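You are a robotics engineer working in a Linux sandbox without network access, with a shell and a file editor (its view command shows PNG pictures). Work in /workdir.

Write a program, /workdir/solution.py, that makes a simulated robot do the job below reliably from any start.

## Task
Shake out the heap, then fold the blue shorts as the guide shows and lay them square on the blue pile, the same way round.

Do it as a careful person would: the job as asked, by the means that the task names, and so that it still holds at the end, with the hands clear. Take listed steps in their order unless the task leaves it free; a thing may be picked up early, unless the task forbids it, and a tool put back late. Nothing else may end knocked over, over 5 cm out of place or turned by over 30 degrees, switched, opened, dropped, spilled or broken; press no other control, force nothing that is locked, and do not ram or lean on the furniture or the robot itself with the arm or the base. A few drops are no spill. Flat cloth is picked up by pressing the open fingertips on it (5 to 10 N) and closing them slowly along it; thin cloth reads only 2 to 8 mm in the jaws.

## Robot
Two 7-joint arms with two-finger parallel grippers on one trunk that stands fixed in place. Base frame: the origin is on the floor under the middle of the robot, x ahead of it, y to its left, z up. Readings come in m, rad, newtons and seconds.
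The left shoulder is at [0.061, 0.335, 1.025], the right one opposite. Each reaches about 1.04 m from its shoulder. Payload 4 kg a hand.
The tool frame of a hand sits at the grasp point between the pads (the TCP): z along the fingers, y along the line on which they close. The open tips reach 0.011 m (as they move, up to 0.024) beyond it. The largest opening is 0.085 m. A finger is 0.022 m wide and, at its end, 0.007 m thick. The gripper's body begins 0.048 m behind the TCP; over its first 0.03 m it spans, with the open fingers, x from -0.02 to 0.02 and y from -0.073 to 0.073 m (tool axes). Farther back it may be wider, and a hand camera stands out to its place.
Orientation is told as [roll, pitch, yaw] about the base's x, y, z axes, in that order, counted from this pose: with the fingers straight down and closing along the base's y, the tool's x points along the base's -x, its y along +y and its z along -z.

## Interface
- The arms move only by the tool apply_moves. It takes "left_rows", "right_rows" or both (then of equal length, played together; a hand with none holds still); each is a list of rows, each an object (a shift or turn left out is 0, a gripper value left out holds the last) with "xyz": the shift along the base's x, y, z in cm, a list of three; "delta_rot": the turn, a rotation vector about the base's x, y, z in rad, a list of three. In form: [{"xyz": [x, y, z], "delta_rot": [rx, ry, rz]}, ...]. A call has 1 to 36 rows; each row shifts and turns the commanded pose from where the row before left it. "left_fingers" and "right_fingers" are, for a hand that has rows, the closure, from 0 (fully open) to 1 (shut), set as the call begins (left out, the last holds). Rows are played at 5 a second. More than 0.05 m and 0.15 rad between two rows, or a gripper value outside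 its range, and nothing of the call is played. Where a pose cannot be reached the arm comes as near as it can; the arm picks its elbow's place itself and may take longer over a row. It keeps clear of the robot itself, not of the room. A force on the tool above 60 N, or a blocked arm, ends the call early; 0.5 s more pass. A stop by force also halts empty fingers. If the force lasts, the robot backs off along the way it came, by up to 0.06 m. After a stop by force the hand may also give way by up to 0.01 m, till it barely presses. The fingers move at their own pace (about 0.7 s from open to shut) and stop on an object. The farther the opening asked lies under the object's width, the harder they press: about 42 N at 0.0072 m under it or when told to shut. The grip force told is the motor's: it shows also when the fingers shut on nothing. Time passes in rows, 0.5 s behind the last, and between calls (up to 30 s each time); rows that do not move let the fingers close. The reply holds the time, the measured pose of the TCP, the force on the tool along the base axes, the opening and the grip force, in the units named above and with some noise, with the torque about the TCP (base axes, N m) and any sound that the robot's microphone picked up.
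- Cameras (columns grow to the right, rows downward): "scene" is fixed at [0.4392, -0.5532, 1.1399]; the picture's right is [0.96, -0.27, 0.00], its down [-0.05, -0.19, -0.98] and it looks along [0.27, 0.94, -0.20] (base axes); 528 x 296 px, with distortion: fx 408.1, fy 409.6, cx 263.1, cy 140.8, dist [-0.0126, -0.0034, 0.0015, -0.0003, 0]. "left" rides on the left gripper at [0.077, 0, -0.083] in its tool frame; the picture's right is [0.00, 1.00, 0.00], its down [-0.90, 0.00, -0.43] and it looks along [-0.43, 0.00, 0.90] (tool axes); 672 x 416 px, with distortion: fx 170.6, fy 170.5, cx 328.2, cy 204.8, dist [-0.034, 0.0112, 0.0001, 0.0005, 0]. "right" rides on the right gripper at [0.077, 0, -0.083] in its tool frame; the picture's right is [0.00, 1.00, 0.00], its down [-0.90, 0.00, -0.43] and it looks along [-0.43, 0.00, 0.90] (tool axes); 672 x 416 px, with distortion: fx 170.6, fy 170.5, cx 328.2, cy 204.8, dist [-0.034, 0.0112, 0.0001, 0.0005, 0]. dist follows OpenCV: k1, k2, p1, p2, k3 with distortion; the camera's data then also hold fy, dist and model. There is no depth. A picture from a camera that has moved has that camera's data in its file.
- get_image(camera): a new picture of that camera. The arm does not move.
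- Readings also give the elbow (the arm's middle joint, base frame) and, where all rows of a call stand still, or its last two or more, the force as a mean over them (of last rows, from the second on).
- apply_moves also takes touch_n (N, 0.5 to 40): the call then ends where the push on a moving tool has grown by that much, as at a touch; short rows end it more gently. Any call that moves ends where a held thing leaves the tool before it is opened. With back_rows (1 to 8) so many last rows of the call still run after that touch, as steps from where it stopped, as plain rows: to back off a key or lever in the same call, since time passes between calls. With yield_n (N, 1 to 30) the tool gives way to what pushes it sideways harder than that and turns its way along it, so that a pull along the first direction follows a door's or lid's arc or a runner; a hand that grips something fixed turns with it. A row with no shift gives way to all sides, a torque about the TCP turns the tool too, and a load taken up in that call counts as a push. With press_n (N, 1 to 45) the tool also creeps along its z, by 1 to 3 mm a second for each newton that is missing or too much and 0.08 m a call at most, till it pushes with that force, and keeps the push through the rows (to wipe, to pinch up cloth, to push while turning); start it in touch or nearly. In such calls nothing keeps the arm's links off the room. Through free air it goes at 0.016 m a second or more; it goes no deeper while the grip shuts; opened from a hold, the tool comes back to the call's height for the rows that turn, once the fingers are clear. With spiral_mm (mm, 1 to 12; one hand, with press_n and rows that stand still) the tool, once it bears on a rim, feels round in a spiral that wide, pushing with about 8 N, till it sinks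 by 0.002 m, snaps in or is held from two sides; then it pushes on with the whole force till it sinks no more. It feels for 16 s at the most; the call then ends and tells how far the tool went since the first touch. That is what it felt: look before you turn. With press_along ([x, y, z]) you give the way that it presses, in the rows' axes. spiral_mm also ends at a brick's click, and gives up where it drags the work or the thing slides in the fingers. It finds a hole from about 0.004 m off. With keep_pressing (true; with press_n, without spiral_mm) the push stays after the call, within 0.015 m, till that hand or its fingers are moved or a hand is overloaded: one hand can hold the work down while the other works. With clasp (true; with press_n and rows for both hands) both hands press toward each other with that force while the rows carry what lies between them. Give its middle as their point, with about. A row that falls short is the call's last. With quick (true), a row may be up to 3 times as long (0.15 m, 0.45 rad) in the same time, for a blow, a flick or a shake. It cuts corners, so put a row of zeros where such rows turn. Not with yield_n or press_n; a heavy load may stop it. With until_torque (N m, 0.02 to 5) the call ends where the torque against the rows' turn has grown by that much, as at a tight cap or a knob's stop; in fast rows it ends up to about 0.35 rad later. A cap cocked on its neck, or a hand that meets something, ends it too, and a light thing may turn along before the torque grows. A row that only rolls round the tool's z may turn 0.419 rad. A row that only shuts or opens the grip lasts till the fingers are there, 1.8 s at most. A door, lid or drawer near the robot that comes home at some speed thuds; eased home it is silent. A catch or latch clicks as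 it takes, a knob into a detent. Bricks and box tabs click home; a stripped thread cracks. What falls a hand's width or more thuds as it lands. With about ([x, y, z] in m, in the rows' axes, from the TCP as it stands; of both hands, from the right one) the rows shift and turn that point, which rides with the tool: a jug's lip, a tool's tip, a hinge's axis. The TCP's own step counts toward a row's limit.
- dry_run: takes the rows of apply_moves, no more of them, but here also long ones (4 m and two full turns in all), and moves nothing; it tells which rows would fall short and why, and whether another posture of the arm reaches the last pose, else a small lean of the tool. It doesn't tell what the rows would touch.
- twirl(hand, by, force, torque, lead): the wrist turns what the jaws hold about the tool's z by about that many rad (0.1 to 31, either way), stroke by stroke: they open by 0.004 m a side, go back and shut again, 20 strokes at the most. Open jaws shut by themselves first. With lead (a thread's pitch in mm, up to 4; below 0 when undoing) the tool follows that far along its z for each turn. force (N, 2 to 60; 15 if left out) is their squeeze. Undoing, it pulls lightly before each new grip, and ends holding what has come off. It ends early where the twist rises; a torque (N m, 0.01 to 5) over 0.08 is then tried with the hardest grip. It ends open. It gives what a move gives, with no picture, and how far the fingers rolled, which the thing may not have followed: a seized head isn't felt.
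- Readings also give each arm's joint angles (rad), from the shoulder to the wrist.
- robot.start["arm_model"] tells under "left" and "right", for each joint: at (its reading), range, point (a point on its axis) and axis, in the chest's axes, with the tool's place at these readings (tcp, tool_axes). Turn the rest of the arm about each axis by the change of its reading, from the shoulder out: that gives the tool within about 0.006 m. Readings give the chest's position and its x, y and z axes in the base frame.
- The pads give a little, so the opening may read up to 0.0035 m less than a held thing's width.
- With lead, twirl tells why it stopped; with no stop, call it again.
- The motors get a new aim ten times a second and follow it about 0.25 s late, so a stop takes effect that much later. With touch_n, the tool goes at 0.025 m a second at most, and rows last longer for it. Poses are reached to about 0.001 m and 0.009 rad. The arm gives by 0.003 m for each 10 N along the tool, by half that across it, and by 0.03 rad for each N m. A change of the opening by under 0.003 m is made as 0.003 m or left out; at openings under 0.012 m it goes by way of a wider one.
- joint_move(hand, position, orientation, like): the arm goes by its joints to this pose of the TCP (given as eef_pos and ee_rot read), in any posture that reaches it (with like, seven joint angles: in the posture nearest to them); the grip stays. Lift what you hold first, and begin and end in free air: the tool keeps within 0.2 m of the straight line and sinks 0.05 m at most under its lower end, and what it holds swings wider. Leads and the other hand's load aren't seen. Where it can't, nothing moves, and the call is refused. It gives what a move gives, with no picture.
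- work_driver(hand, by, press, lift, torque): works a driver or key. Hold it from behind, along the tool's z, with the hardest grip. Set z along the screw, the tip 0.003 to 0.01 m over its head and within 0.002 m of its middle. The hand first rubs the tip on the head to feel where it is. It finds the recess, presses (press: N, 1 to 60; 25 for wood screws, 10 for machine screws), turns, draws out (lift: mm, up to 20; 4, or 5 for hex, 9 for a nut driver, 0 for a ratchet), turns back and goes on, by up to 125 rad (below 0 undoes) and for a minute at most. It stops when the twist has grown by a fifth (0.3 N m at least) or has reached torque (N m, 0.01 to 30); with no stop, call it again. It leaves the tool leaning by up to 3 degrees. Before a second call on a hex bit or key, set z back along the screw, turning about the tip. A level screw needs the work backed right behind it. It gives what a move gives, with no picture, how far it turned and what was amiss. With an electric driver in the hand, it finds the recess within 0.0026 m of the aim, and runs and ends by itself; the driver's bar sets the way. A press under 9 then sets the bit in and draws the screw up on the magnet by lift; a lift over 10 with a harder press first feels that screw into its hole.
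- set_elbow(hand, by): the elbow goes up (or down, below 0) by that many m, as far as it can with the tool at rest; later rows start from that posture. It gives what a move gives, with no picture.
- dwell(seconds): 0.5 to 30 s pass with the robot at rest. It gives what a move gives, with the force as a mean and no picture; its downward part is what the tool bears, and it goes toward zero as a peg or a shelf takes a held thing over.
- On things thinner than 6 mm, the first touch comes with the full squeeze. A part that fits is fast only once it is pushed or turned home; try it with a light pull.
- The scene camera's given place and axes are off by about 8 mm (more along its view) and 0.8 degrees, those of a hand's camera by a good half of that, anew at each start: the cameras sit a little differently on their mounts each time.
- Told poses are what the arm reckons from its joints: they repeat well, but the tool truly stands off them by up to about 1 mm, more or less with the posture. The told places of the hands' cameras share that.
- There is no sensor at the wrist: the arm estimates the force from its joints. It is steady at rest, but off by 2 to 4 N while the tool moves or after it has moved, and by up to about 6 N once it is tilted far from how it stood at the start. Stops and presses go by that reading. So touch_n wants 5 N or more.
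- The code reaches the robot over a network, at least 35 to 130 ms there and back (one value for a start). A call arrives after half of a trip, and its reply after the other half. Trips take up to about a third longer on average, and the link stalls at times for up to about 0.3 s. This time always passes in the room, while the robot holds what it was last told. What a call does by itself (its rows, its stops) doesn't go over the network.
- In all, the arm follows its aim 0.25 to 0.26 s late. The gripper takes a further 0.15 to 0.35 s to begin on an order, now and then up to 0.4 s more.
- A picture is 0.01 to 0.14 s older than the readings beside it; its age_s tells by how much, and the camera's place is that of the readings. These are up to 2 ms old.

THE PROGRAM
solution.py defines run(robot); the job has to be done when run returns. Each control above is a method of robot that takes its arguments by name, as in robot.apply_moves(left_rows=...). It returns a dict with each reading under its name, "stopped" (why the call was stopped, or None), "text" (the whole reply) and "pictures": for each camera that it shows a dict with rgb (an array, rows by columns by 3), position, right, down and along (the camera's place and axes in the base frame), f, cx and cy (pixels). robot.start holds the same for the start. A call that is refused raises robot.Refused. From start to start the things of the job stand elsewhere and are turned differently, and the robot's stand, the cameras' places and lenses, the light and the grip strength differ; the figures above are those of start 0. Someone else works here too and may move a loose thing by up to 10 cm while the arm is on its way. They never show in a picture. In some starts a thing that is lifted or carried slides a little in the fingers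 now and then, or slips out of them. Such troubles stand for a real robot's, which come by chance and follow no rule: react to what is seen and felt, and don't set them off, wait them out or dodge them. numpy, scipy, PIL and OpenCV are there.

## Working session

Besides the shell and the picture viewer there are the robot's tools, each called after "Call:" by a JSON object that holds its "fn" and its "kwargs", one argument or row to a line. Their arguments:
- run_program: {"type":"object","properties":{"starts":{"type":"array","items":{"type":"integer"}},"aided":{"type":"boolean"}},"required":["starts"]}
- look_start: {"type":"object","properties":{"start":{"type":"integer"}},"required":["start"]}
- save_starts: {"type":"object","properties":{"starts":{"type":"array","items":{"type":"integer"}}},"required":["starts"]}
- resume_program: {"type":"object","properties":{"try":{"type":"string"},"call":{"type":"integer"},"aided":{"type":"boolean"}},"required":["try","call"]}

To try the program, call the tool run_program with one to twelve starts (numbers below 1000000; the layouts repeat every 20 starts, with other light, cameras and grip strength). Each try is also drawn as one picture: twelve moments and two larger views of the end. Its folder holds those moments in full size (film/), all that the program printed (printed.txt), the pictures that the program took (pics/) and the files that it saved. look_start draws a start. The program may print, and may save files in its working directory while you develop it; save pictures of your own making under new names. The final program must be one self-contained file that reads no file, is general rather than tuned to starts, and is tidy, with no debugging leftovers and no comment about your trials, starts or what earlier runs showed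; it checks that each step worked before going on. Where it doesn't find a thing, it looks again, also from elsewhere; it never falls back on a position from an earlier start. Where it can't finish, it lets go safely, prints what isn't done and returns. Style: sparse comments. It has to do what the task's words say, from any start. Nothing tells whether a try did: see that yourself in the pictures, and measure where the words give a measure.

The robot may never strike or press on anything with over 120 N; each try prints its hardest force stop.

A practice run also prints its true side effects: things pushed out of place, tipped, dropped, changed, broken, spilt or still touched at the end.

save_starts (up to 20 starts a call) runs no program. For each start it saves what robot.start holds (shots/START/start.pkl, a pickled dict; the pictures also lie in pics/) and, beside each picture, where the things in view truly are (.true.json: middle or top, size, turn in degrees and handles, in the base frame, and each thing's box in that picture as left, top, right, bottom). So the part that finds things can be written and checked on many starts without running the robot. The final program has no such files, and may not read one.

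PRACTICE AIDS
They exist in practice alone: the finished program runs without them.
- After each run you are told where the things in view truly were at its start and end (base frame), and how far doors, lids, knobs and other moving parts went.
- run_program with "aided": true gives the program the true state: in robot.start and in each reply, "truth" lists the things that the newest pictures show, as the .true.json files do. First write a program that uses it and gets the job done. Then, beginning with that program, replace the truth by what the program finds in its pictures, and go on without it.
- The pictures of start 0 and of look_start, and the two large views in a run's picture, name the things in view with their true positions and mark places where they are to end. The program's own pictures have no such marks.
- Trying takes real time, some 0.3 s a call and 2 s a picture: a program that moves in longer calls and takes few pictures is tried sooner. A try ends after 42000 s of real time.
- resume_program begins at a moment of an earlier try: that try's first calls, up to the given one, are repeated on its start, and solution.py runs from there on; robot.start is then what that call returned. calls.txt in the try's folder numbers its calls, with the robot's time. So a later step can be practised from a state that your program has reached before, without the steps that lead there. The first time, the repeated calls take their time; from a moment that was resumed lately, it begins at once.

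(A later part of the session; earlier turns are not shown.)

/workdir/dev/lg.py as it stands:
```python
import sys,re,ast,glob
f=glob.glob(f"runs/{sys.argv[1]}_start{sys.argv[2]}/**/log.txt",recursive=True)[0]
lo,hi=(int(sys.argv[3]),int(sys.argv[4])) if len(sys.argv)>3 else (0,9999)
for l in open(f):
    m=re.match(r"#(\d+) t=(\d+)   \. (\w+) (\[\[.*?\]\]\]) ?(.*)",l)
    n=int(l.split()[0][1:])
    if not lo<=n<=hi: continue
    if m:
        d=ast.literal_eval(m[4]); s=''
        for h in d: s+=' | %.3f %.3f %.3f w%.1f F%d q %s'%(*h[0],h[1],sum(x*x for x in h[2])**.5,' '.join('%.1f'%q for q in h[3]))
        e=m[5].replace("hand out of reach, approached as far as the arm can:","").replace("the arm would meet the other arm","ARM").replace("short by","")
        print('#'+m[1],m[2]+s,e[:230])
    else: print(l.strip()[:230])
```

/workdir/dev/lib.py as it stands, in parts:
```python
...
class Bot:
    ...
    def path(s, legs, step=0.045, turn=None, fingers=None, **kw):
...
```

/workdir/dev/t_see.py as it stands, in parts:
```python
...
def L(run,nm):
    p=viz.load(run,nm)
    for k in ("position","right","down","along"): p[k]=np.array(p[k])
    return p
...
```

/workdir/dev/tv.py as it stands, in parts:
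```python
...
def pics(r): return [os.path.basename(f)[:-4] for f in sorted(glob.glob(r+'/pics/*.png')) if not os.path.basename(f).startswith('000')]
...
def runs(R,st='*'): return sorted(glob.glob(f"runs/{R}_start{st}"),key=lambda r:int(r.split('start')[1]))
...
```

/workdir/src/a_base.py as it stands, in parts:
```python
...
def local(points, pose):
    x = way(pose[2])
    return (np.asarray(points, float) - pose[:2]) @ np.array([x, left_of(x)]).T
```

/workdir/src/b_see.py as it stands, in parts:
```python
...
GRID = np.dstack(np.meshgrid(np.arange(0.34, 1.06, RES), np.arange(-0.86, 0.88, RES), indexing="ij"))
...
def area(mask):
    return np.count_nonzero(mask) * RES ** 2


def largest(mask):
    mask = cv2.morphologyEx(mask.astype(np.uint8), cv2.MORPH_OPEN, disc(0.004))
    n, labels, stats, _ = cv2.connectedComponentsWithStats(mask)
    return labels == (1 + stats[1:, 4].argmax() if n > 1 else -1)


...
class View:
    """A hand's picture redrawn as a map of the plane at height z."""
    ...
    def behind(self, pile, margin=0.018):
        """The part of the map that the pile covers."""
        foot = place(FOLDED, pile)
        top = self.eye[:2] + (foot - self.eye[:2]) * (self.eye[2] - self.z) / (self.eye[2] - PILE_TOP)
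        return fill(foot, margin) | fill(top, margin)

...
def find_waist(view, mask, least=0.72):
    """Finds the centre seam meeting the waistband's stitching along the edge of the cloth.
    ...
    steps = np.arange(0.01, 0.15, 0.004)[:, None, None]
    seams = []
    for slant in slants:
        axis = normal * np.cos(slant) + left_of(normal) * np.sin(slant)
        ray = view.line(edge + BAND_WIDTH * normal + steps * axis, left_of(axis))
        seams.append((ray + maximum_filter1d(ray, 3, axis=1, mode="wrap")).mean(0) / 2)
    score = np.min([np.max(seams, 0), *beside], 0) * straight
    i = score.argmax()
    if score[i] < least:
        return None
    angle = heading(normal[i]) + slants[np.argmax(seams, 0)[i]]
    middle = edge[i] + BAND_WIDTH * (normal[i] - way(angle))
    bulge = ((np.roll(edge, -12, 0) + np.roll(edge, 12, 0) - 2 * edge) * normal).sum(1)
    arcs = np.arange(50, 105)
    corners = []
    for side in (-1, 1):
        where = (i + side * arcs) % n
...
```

View /workdir/v/b.png

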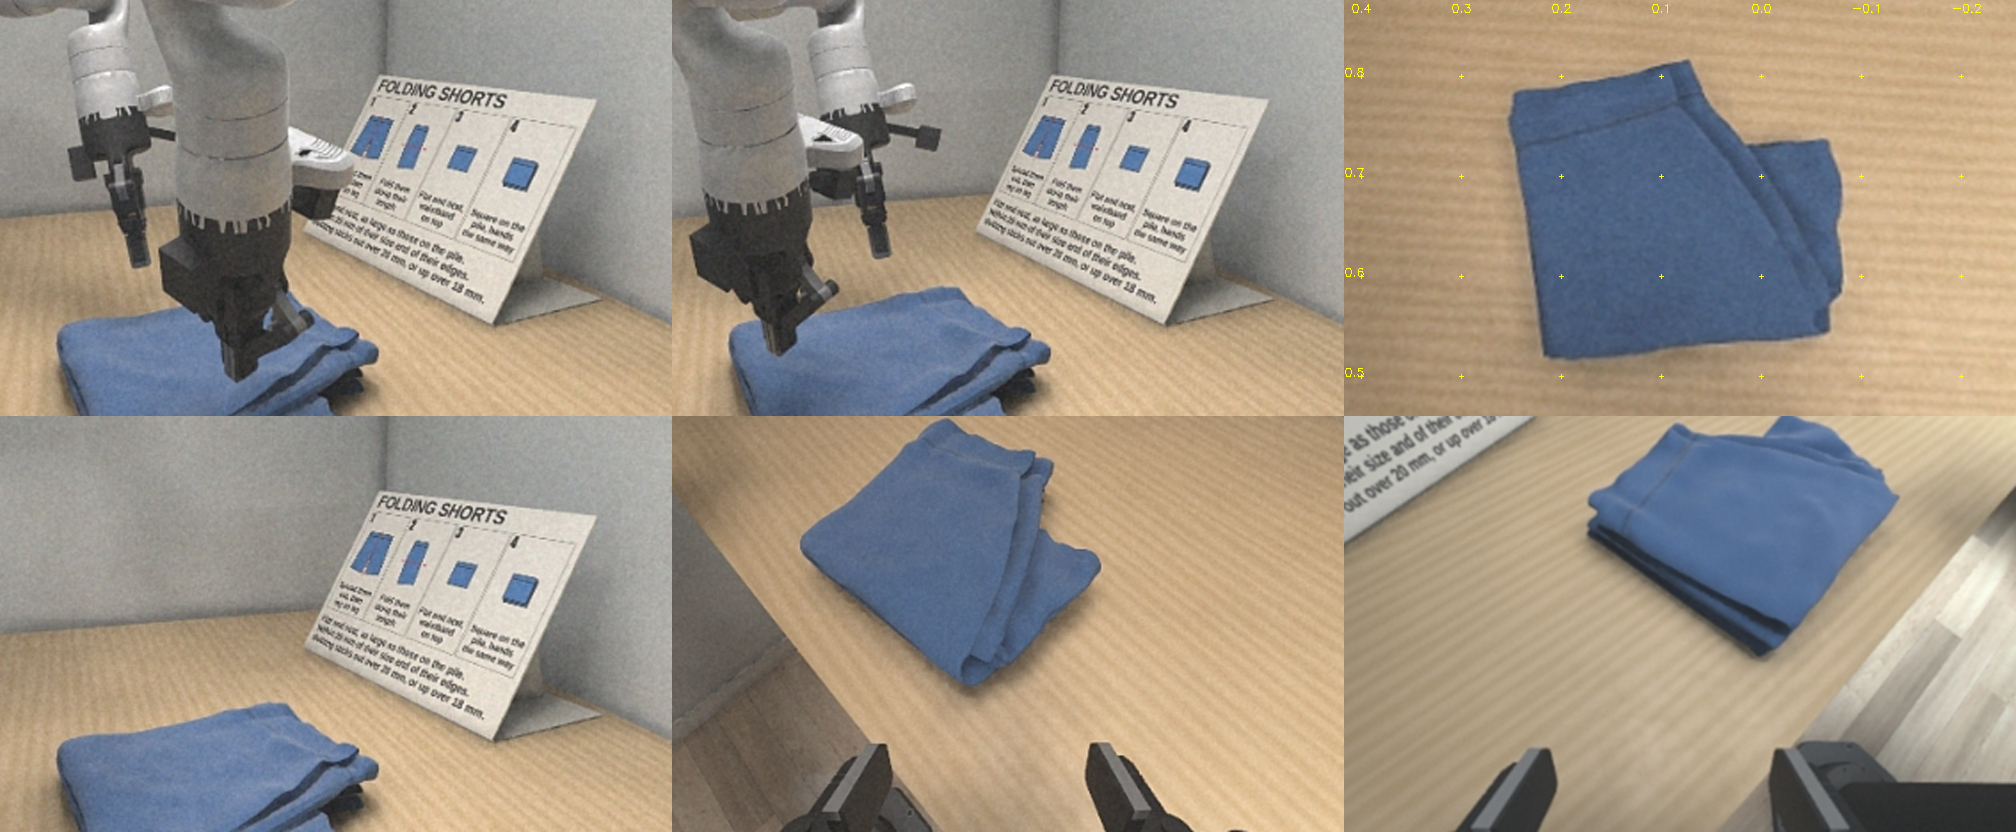

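```bash
cd /workdir && cat src/z_dry.py dev/t_see.py; python3 dev/lg.py 016 2 6 20 | cut -c1-200; grep -n "t=24[34]" runs/011_start11/log.txt | cut -c1-200
```

```text
def run(robot):
    global find_waist, find_hems, plan_fold
    spy = Spy(robot, 400)
    job = Job(spy)
    arms = job.arms
    real_grip, real_pinch = Arms.grip, Arms.pinch
    Arms.has_cloth = lambda self, hand: True
    def grip(self, gaps, rows=1, **args):
        args.pop("press_n", None); args.pop("press_along", None)
        real_grip(self, gaps, rows, **args)
    def pinch(self, poses, gaps, via=(), press=7):
        poses = {h: (p + vec(0, 0, 0.10 if p[1] > 0.2 else 0.004), a) for h, (p, a) in poses.items()}
        real_pinch(self, poses, gaps, via, press)
    Arms.grip, Arms.pinch = grip, pinch
    fake = {}
    real_look = Job.look
    def look(self, hand):
        real_look(self, hand)
        if fake.get("todo"):
            self.mask = fill(np.array(fake["todo"].pop(0)))
        return True
    Job.look = look
    def step(name, f, *a):
        spy.say("=====", name)
        try:
            return f(*a)
        except Trouble as e:
            spy.say("TROUBLE", name, e, brief=True)
    try:
        job.begin()
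        y = job.pile[1]
        fake["todo"] = [[[0.57, y + 0.28], [0.8, y + 0.5], [0.7, y + 0.6]], [[0.6, y - 0.28], [0.85, y - 0.5], [0.75, y - 0.6]],
                        [[0.55, -0.31], [0.9, -0.13], [0.92, -0.73], [0.58, -0.64]]]
        c = np.clip(y - 0.43, -0.43, -0.36)
        flat = place([[0, .16], [.25, .27], [.42, .28], [.43, .02], [.26, 0], [.43, -.02], [.42, -.2], [.25, -.2], [0, -.16]], vec(0.47, c, 0))
        fake["todo"] = []
        V["lay"] = "C" if y > 0 else "B"
        V["mid"] = "a" if int(round(robot.start["left_eef_pos"][0] * 1e4)) % 2 else "b"; spy.say(V, brief=True)
        job.survey()
        held = step("fold1", job.fold_legs, vec(0.47, c, 0), flat[[3, 5]])
        job.mask = fill(place([[0, 0], [.26, 0], [.44, 0.02], [.43, .29], [.25, .28], [0, .165]], held))
        step("fold2", job.fold_onto_pile, held)
        step("check", job.check)
    except Stop:
        pass
    except Exception:
        spy.brief.append(traceback.format_exc())
    print("\n".join(spy.brief))
import sys,glob,os,json,time; sys.path.insert(0,'dev')
import viz
exec(open('src/a_base.py').read()+open('src/b_see.py').read())
def L(run,nm):
    p=viz.load(run,nm)
    for k in ("position","right","down","along"): p[k]=np.array(p[k])
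    return p
def px(p,s=1.0): return (int((0.30-p[1])/0.002*s),int((1.03-p[0])/0.002*s))
def draw(p,tag,pile=None,s=0.8):
    t=time.time()
    if pile is None: pile,q=fit_pile(View(p,0.76))
    v=View(p); m=largest(v.blue&~v.behind(pile))
    im=cv2.convertScaleAbs(viz.ortho(p,0.74,(0.36,1.03),(-0.84,0.30),0.002/s,grid=False),alpha=1.3)
    cv2.polylines(im,[np.array([px(q,s) for q in place(FOLDED,pile)])],True,(0,255,0))
    txt=tag+' A%.3f'%area(m)
    if area(m)>0.01:
        print(tag,end=' '); w=find_waist(v,m)
        if w:
            W,c=w
            cv2.line(im,px(W[:2],s),px(W[:2]+0.25*way(W[2]),s),(0,0,255))
            for q,col in zip(c,((0,255,255),(255,0,255))): cv2.circle(im,px(q,s),5,col,2)
            cr,inn,out=find_hems(m,W)
            for q,col in zip(out,((0,255,255),(255,0,255))): cv2.drawMarker(im,px(q,s),col,cv2.MARKER_CROSS,10,2)
            if cr is not None:
                cv2.circle(im,px(cr,s),3,(255,255,255),1)
                for q,col in zip(inn,((0,255,255),(255,0,255))): cv2.drawMarker(im,px(q,s),col,cv2.MARKER_TILTED_CROSS,8,1)
    cv2.putText(im,txt+' %.1fs'%(time.time()-t),(4,16),0,0.5,(0,0,255),1)
    return im
def sheet(out,cols=4,f='v/b.png'):
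    while len(out)%cols: out.append(out[0]*0)
    cv2.imwrite(f,np.vstack([np.hstack(out[i:i+cols]) for i in range(0,len(out),cols)]))
if __name__=="__main__":
    items=[]
    for r in sorted(glob.glob("runs/008_start*"),key=lambda r:int(r.split('start')[1])):
        if r.endswith('start1'): continue
        items.append((r,os.path.basename(sorted(glob.glob(r+'/pics/*.png'))[-1])[:-4]))
    items+= [("runs/007_start2",n) for n in ("042_right","055_right","065_right","078_right")]
    sheet([draw(L(r,n),r[5:]+n[:3]) for r,n in items])
#6 147 | 0.747 0.206 1.087 w7.2 F5 q 0.4 0.7 0.5 0.7 -0.3 1.3 1.4 | 0.769 -0.018 1.088 w7.5 F4 q 0.5 0.8 0.3 0.7 -0.2 1.1 -1.8 
#7 t=147 hang2 p2
#7 t=147     true [[0.797, -0.041, 0.9], [0.736, -0.053, 0.944], [0.852, 0.091, 0.828], [0.818, 0.071, 0.82]] [0.81, 0.226, 0.839] 0.11 1.092
#8 152 | 0.526 0.179 0.795 w7.2 F6 q 0.9 1.1 0.2 2.4 -0.8 -1.2 1.2 | 0.553 -0.044 0.796 w7.2 F6 q 1.3 1.1 0.7 2.2 -0.5 -0.8 -2.2 
#9 t=152 laid2 p3
#9 t=152     true [[0.742, -0.074, 0.779], [0.68, -0.074, 0.768], [0.807, 0.094, 0.807], [0.818, 0.068, 0.784]] [0.781, 0.23, 0.781] 0.32 0.807
#10 154 | 0.526 0.179 0.796 w27.9 F3 q 0.9 1.1 0.2 2.4 -0.8 -1.2 1.2 | 0.553 -0.043 0.796 w27.9 F2 q 1.3 1.1 0.7 2.2 -0.5 -0.8 -2.2 
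#11 158 | 0.471 0.176 0.919 w27.9 F3 q 0.2 1.1 -1.2 2.5 -1.2 -2.0 1.9 | 0.498 -0.055 0.920 w27.9 F2 q 1.6 0.8 0.9 2.4 -0.5 -0.6 -2.0 
#13 162 | 0.603 0.224 0.940 w0.0 F2 q -0.3 1.2 -1.6 1.2 -2.0 -1.7 2.5 | 0.639 -0.074 0.940 w0.0 F1 q 0.2 1.0 -0.8 0.8 0.7 1.5 -0.2 
#14 166 | 0.772 0.249 0.858 w0.0 F2 q -0.3 1.4 -1.6 0.7 -1.9 -1.5 2.9 | 0.720 -0.060 0.857 w0.0 F3 q -0.0 1.1 -0.9 0.9 0.6 1.1 -0.2 
#16 169 | 0.531 0.208 0.858 w0.0 F1 q -0.7 1.3 -1.7 1.8 -1.8 -1.2 2.3 | 0.792 0.083 0.856 w0.0 F0 q 0.2 1.3 -0.9 0.6 0.7 0.9 -0.1 
#18 172 | 0.540 0.134 0.857 w0.0 F1 q -0.5 1.3 -1.6 1.8 -1.8 -1.2 2.3 | 0.561 -0.059 0.858 w0.0 F3 q -0.2 0.9 -0.9 1.6 0.7 0.7 -0.4 
#20 175 | 0.611 0.221 0.858 w0.0 F1 q -0.6 1.4 -1.6 1.5 -1.9 -1.3 2.4 | 0.643 -0.049 0.858 w0.0 F3 q -0.1 1.0 -0.9 1.3 0.7 0.9 -0.3 
120:#87 t=243   . apply [[[0.539, 0.029, 1.16], 85.1, [-1.0, 2.0, 1.0], [0.4, 0.6, -0.6, 0.8, 0.4, 1.7, -0.8]], [[0.54, -0.422, 1.165], 85.1, [-2.0, -1.0, -1.0], [0.4, 0.3, 0.9, 1.2, -0.4, 1.5, 0.5]]]
121:#88 t=243 pile p19 [0.677, -0.0, -0.062] 0.913
122:#88 t=243     true [[[0.682, -0.007, 0.759], -93.0], [[0.67, -0.01, 0.743], -94.0]]
123:#89 t=243 survey p20 0.214
124:#89 t=243     true [[0.92, -0.665, 0.758], [0.934, -0.173, 0.746], [0.466, -0.229, 0.748], [0.453, -0.601, 0.746]] [0.448, -0.414, 0.737] 0.89 0.771
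125:#89 t=243 TROUBLE the shorts do not lie open
126:#90 t=244   . apply [[[0.54, 0.03, 1.16], 85.1, [-1.0, 2.0, 1.0], [0.4, 0.6, -0.6, 0.8, 0.5, 1.7, -0.8]], [[0.541, -0.418, 1.159], 85.1, [-1.0, -1.0, -2.0], [0.4, 0.3, 0.9, 1.2, -0.4, 1.5, 0.5]]] 
127:#91 t=244 pile p21 [0.677, -0.001, -0.062] 0.924
128:#91 t=244     true [[[0.682, -0.007, 0.759], -93.0], [[0.67, -0.01, 0.743], -94.0]]
129:#92 t=244 survey p22 0.214
130:#92 t=244     true [[0.92, -0.665, 0.758], [0.934, -0.173, 0.746], [0.466, -0.229, 0.748], [0.453, -0.601, 0.746]] [0.448, -0.414, 0.737] 0.89 0.771
```

```bash
cd /workdir && cat > dev/t_w.py <<'EOF'
import sys; sys.path.insert(0,'dev')
exec(open('dev/t_see.py').read().split('if __name__')[0])
import tv,re,ast
def items(R,st='*'):
    for r in tv.runs(R,st):
        ps=tv.pics(r); pile=None; last=None
        lines=open(r+'/log.txt').read().split('\n')
        for i,l in enumerate(lines):
            m=re.match(r"#\d+ t=(\d+) pile p\d+ (\[.*?\]) ([\d.]+)",l)
            if m and float(m[3])>0.6: pile=np.array(ast.literal_eval(m[2]))
            m=re.match(r"#\d+ t=(\d+) survey p(\d+) ([\d.]+)",l)
            if m and (last is None or abs(last[0]-float(m[3]))>0.0015 or int(m[1])-last[1]>5):
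                last=(float(m[3]),int(m[1]))
                yield r,int(m[2]),ps[int(m[2])],pile,lines[i+1].split('true')[-1]
if __name__=="__main__":
    src=open('src/b_see.py').read().replace("    if score[i] < least:","    global DBG; DBG=(score[i],np.max(seams,0)[i],beside[0][i],beside[1][i])\n    if score[i] < least:")
    exec(src)
    for r,k,nm,pile,tr in items(sys.argv[1]):
        v=View(L(r,nm)); m=largest(v.blue&~v.behind(pile)&(GRID[...,0]<1.0))
        if area(m)<0.05: continue
        w,c=find_waist(v,m,0)
        print(r[5:],k,'A%.3f'%area(m),np.round(DBG,2),w.round(2),local(c,w).round(3).tolist(),tr[-12:])
EOF
python3 dev/t_w.py 011
```

```text
011_start0 7 A0.130 [0.38 0.38 0.38 0.49] [ 0.89 -0.31  2.53] [[-0.083, 0.116], [0.114, -0.186]] ] 0.54 0.788
011_start0 12 A0.141 [0.46 0.59 0.46 0.47] [ 0.91 -0.18 -2.74] [[0.063, 0.144], [0.073, -0.073]] ] 0.59 0.788
011_start0 17 A0.133 [0.6  0.68 0.6  1.  ] [ 0.59 -0.48  0.12] [[0.023, 0.099], [0.041, -0.173]] ] 0.54 0.795
011_start1 5 A0.126 [0.46 0.46 0.55 0.59] [ 0.67 -0.64  1.44] [[0.069, 0.076], [-0.057, -0.182]] ] 0.52 0.787
011_start1 9 A0.051 [0.41 0.41 0.59 0.75] [ 0.61 -0.31  0.3 ] [[0.004, 0.123], [0.195, -0.069]] ] 0.23 0.819
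011_start1 16 A0.144 [0.32 0.47 0.37 0.32] [ 0.54 -0.44 -0.77] [[0.059, 0.1], [0.063, -0.156]] 3] 0.6 0.774
011_start2 5 A0.143 [0.99 1.   0.99 1.  ] [ 0.57 -0.37  0.03] [[0.018, 0.165], [-0.006, -0.18]] ] 0.59 0.785
011_start2 7 A0.207 [0.99 0.99 1.   1.  ] [ 0.45 -0.35  0.13] [[0.013, 0.183], [-0.009, -0.182]] ] 0.89 0.772
011_start2 10 A0.109 [0.36 0.36 0.36 0.38] [ 0.67 -0.5   2.16] [[0.082, 0.089], [0.028, -0.162]] ] 0.46 0.775
011_start3 5 A0.131 [1. 1. 1. 1.] [ 0.61 -0.41 -0.06] [[-0.002, 0.182], [0.005, -0.183]] ] 0.54 0.802
011_start3 7 A0.191 [0.99 0.99 1.   1.  ] [ 0.48 -0.43  0.03] [[0.008, 0.189], [-0.011, -0.175]] ] 0.84 0.784
011_start3 9 A0.202 [0.94 0.94 1.   1.  ] [ 0.48 -0.44  0.  ] [[0.005, 0.188], [-0.002, -0.178]] ] 0.87 0.784
011_start3 11 A0.192 [0.93 0.93 1.   1.  ] [ 0.48 -0.44  0.05] [[0.012, 0.193], [0.005, -0.18]] ] 0.83 0.784
011_start3 13 A0.201 [0.95 0.95 1.   1.  ] [ 0.48 -0.44  0.05] [[0.01, 0.189], [0.006, -0.182]] ] 0.87 0.784
011_start3 15 A0.191 [0.91 0.94 0.91 0.97] [ 0.48 -0.44  0.07] [[0.014, 0.193], [0.009, -0.18]] ] 0.83 0.784
011_start3 19 A0.193 [0.99 0.99 1.   1.  ] [ 0.47 -0.43  0.06] [[0.024, 0.192], [-0.008, -0.169]] ] 0.85 0.783
011_start3 21 A0.197 [0.98 0.98 1.   1.  ] [ 0.47 -0.43  0.09] [[0.029, 0.195], [-0.013, -0.166]] ] 0.87 0.784
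011_start3 23 A0.189 [0.97 0.99 0.97 1.  ] [ 0.47 -0.43  0.06] [[0.023, 0.19], [0.002, -0.176]] ] 0.83 0.784
011_start3 25 A0.198 [0.98 1.   0.98 0.98] [ 0.47 -0.43  0.08] [[0.021, 0.19], [-0.003, -0.173]] ] 0.87 0.784
011_start3 27 A0.187 [0.92 0.92 1.   0.98] [ 0.47 -0.44  0.15] [[0.03, 0.191], [0.006, -0.173]] ] 0.82 0.784
011_start4 6 A0.163 [0.95 0.95 1.   0.96] [ 0.5  -0.41 -0.08] [[0.03, 0.2], [-0.007, -0.156]] ] 0.67 0.796
011_start4 8 A0.183 [0.4  0.81 0.4  0.4 ] [ 0.49 -0.45  0.22] [[0.006, 0.211], [-0.066, -0.147]] ] 0.77 0.784
011_start4 17 A0.126 [0.59 0.69 0.59 0.72] [ 0.9  -0.23  3.13] [[0.027, 0.191], [0.122, -0.08]] 7] 0.5 0.789
011_start5 5 A0.139 [1. 1. 1. 1.] [ 0.61 -0.36 -0.06] [[0.049, 0.195], [-0.007, -0.186]] 6] 0.55 0.79
011_start5 7 A0.199 [0.59 0.63 0.59 1.  ] [ 0.46 -0.38  0.22] [[0.062, 0.2], [-0.029, -0.174]] ] 0.82 0.785
011_start5 9 A0.194 [0.67 0.67 0.67 1.  ] [ 0.46 -0.37  0.24] [[0.064, 0.2], [-0.032, -0.171]] ] 0.81 0.787
011_start5 11 A0.203 [0.54 0.54 0.56 1.  ] [ 0.46 -0.38  0.23] [[0.071, 0.199], [-0.031, -0.169]] ] 0.83 0.773
011_start5 13 A0.198 [0.76 0.86 0.76 1.  ] [ 0.46 -0.35  0.16] [[0.054, 0.197], [-0.015, -0.181]] ] 0.81 0.777
011_start5 15 A0.204 [0.87 0.94 0.87 1.  ] [ 0.46 -0.35  0.13] [[0.065, 0.193], [-0.013, -0.183]] ] 0.83 0.766
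011_start5 19 A0.189 [0.48 0.5  0.48 0.93] [ 0.46 -0.39  0.26] [[0.067, 0.199], [-0.032, -0.174]] ] 0.76 0.784
011_start6 6 A0.140 [0.27 0.27 0.65 0.29] [ 0.51 -0.35  0.91] [[0.154, -0.006], [-0.07, -0.169]] ] 0.57 0.801
011_start6 11 A0.151 [0.16 0.19 0.16 0.16] [ 0.9  -0.46  2.64] [[-0.071, 0.121], [0.073, -0.156]] 7] 0.63 0.79
011_start6 15 A0.151 [0.2  0.25 0.2  0.21] [ 0.92 -0.18  2.87] [[-0.031, 0.151], [0.12, -0.032]] 7] 0.63 0.79
011_start7 5 A0.125 [0.43 1.   0.45 0.43] [ 0.63 -0.33 -0.07] [[0.029, 0.189], [0.027, -0.143]] ] 0.52 0.795
011_start7 10 A0.064 [0.29 0.29 0.31 0.3 ] [ 0.9  -0.17  2.85] [[-0.045, 0.114], [0.159, -0.063]] ] 0.28 0.794
011_start7 15 A0.116 [0.37 0.37 0.9  0.38] [ 0.86 -0.4  -2.6 ] [[0.101, 0.195], [-0.083, -0.104]] ] 0.47 0.781
011_start7 20 A0.085 [0.31 0.31 0.83 0.99] [ 0.74 -0.16  0.4 ] [[0.081, 0.066], [-0.073, -0.166]] ] 0.35 0.797
011_start7 24 A0.085 [0.35 0.35 0.68 0.54] [ 0.8  -0.06 -1.8 ] [[-0.021, 0.089], [0.098, -0.06]] ] 0.35 0.792
011_start8 5 A0.122 [0.37 0.65 0.37 0.65] [ 0.87 -0.62  1.79] [[0.002, 0.109], [0.103, -0.059]] 6] 0.5 0.794
011_start8 10 A0.141 [0.98 0.98 1.   1.  ] [ 0.6  -0.37  0.01] [[0.011, 0.184], [0.02, -0.185]] ] 0.58 0.796
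011_start8 12 A0.210 [0.99 0.99 0.99 1.  ] [ 0.46 -0.39  0.05] [[0.022, 0.184], [0.01, -0.181]] ] 0.89 0.771
011_start8 14 A0.207 [0.98 0.98 1.   0.99] [ 0.46 -0.38 -0.01] [[0.021, 0.177], [0.019, -0.188]] ] 0.88 0.768
011_start8 17 A0.100 [0.33 0.34 0.33 0.46] [ 0.55 -0.56  0.36] [[-0.044, 0.185], [0.092, -0.038]] ] 0.42 0.791
011_start9 5 A0.134 [1. 1. 1. 1.] [ 0.63 -0.45  0.12] [[0.006, 0.189], [0.001, -0.185]] ] 0.54 0.795
011_start9 7 A0.183 [1. 1. 1. 1.] [ 0.47 -0.42 -0.01] [[0.004, 0.184], [0.004, -0.185]] ] 0.77 0.773
011_start9 9 A0.191 [0.86 0.86 0.87 0.86] [ 0.48 -0.43 -0.16] [[0.0, 0.172], [0.015, -0.18]] ] 0.79 0.774
011_start9 11 A0.189 [0.78 0.93 0.78 0.79] [ 0.5  -0.44 -0.23] [[0.007, 0.175], [0.004, -0.173]] ] 0.77 0.774
011_start9 13 A0.191 [0.69 0.76 0.71 0.69] [ 0.52 -0.43 -0.11] [[0.005, 0.174], [0.009, -0.181]] ] 0.78 0.774
011_start9 15 A0.184 [0.61 0.92 0.61 0.61] [ 0.54 -0.43  0.06] [[0.015, 0.181], [0.001, -0.172]] ] 0.76 0.778
011_start9 17 A0.183 [0.67 0.92 0.68 0.67] [ 0.54 -0.43  0.06] [[0.015, 0.181], [0.016, -0.186]] ] 0.75 0.776
011_start10 5 A0.170 [1. 1. 1. 1.] [ 0.5  -0.42 -0.06] [[0.017, 0.16], [0.003, -0.168]] ] 0.68 0.785
011_start10 7 A0.185 [0.75 0.79 1.   0.75] [ 0.47 -0.42  0.04] [[0.001, 0.194], [-0.005, -0.191]] ] 0.78 0.783
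011_start10 9 A0.195 [0.95 0.95 1.   1.  ] [ 0.47 -0.42  0.09] [[0.017, 0.201], [-0.01, -0.183]] ] 0.82 0.783
011_start10 11 A0.195 [0.99 1.   0.99 1.  ] [ 0.51 -0.4  -0.17] [[0.005, 0.157], [0.006, -0.176]] ] 0.79 0.779
011_start10 13 A0.206 [1. 1. 1. 1.] [ 0.51 -0.4  -0.18] [[0.004, 0.153], [0.012, -0.186]] ] 0.83 0.779
011_start10 15 A0.192 [1. 1. 1. 1.] [ 0.51 -0.4  -0.17] [[0.006, 0.156], [0.001, -0.173]] ] 0.77 0.779
011_start10 18 A0.104 [0.26 0.26 0.3  0.33] [ 0.55 -0.37 -0.76] [[0.019, 0.172], [0.039, -0.115]] ] 0.42 0.784
011_start11 6 A0.125 [0.57 0.7  0.57 0.57] [ 0.72 -0.72  1.81] [[0.042, 0.103], [-0.029, -0.147]] ] 0.52 0.792
011_start11 11 A0.097 [0.59 0.62 0.85 0.59] [ 0.83 -0.33  2.9 ] [[-0.012, 0.164], [0.009, -0.123]] 5] 0.42 0.79
011_start11 16 A0.141 [0.78 0.78 0.85 0.94] [ 0.59 -0.35 -0.13] [[0.047, 0.191], [-0.023, -0.163]] ] 0.58 0.787
011_start11 18 A0.218 [0.56 0.69 0.56 0.85] [ 0.46 -0.43  0.03] [[0.015, 0.194], [-0.001, -0.172]] ] 0.91 0.772
011_start11 20 A0.214 [0.49 0.63 0.49 0.72] [ 0.52 -0.23 -1.62] [[-0.055, 0.141], [0.13, -0.05]] ] 0.89 0.771
```

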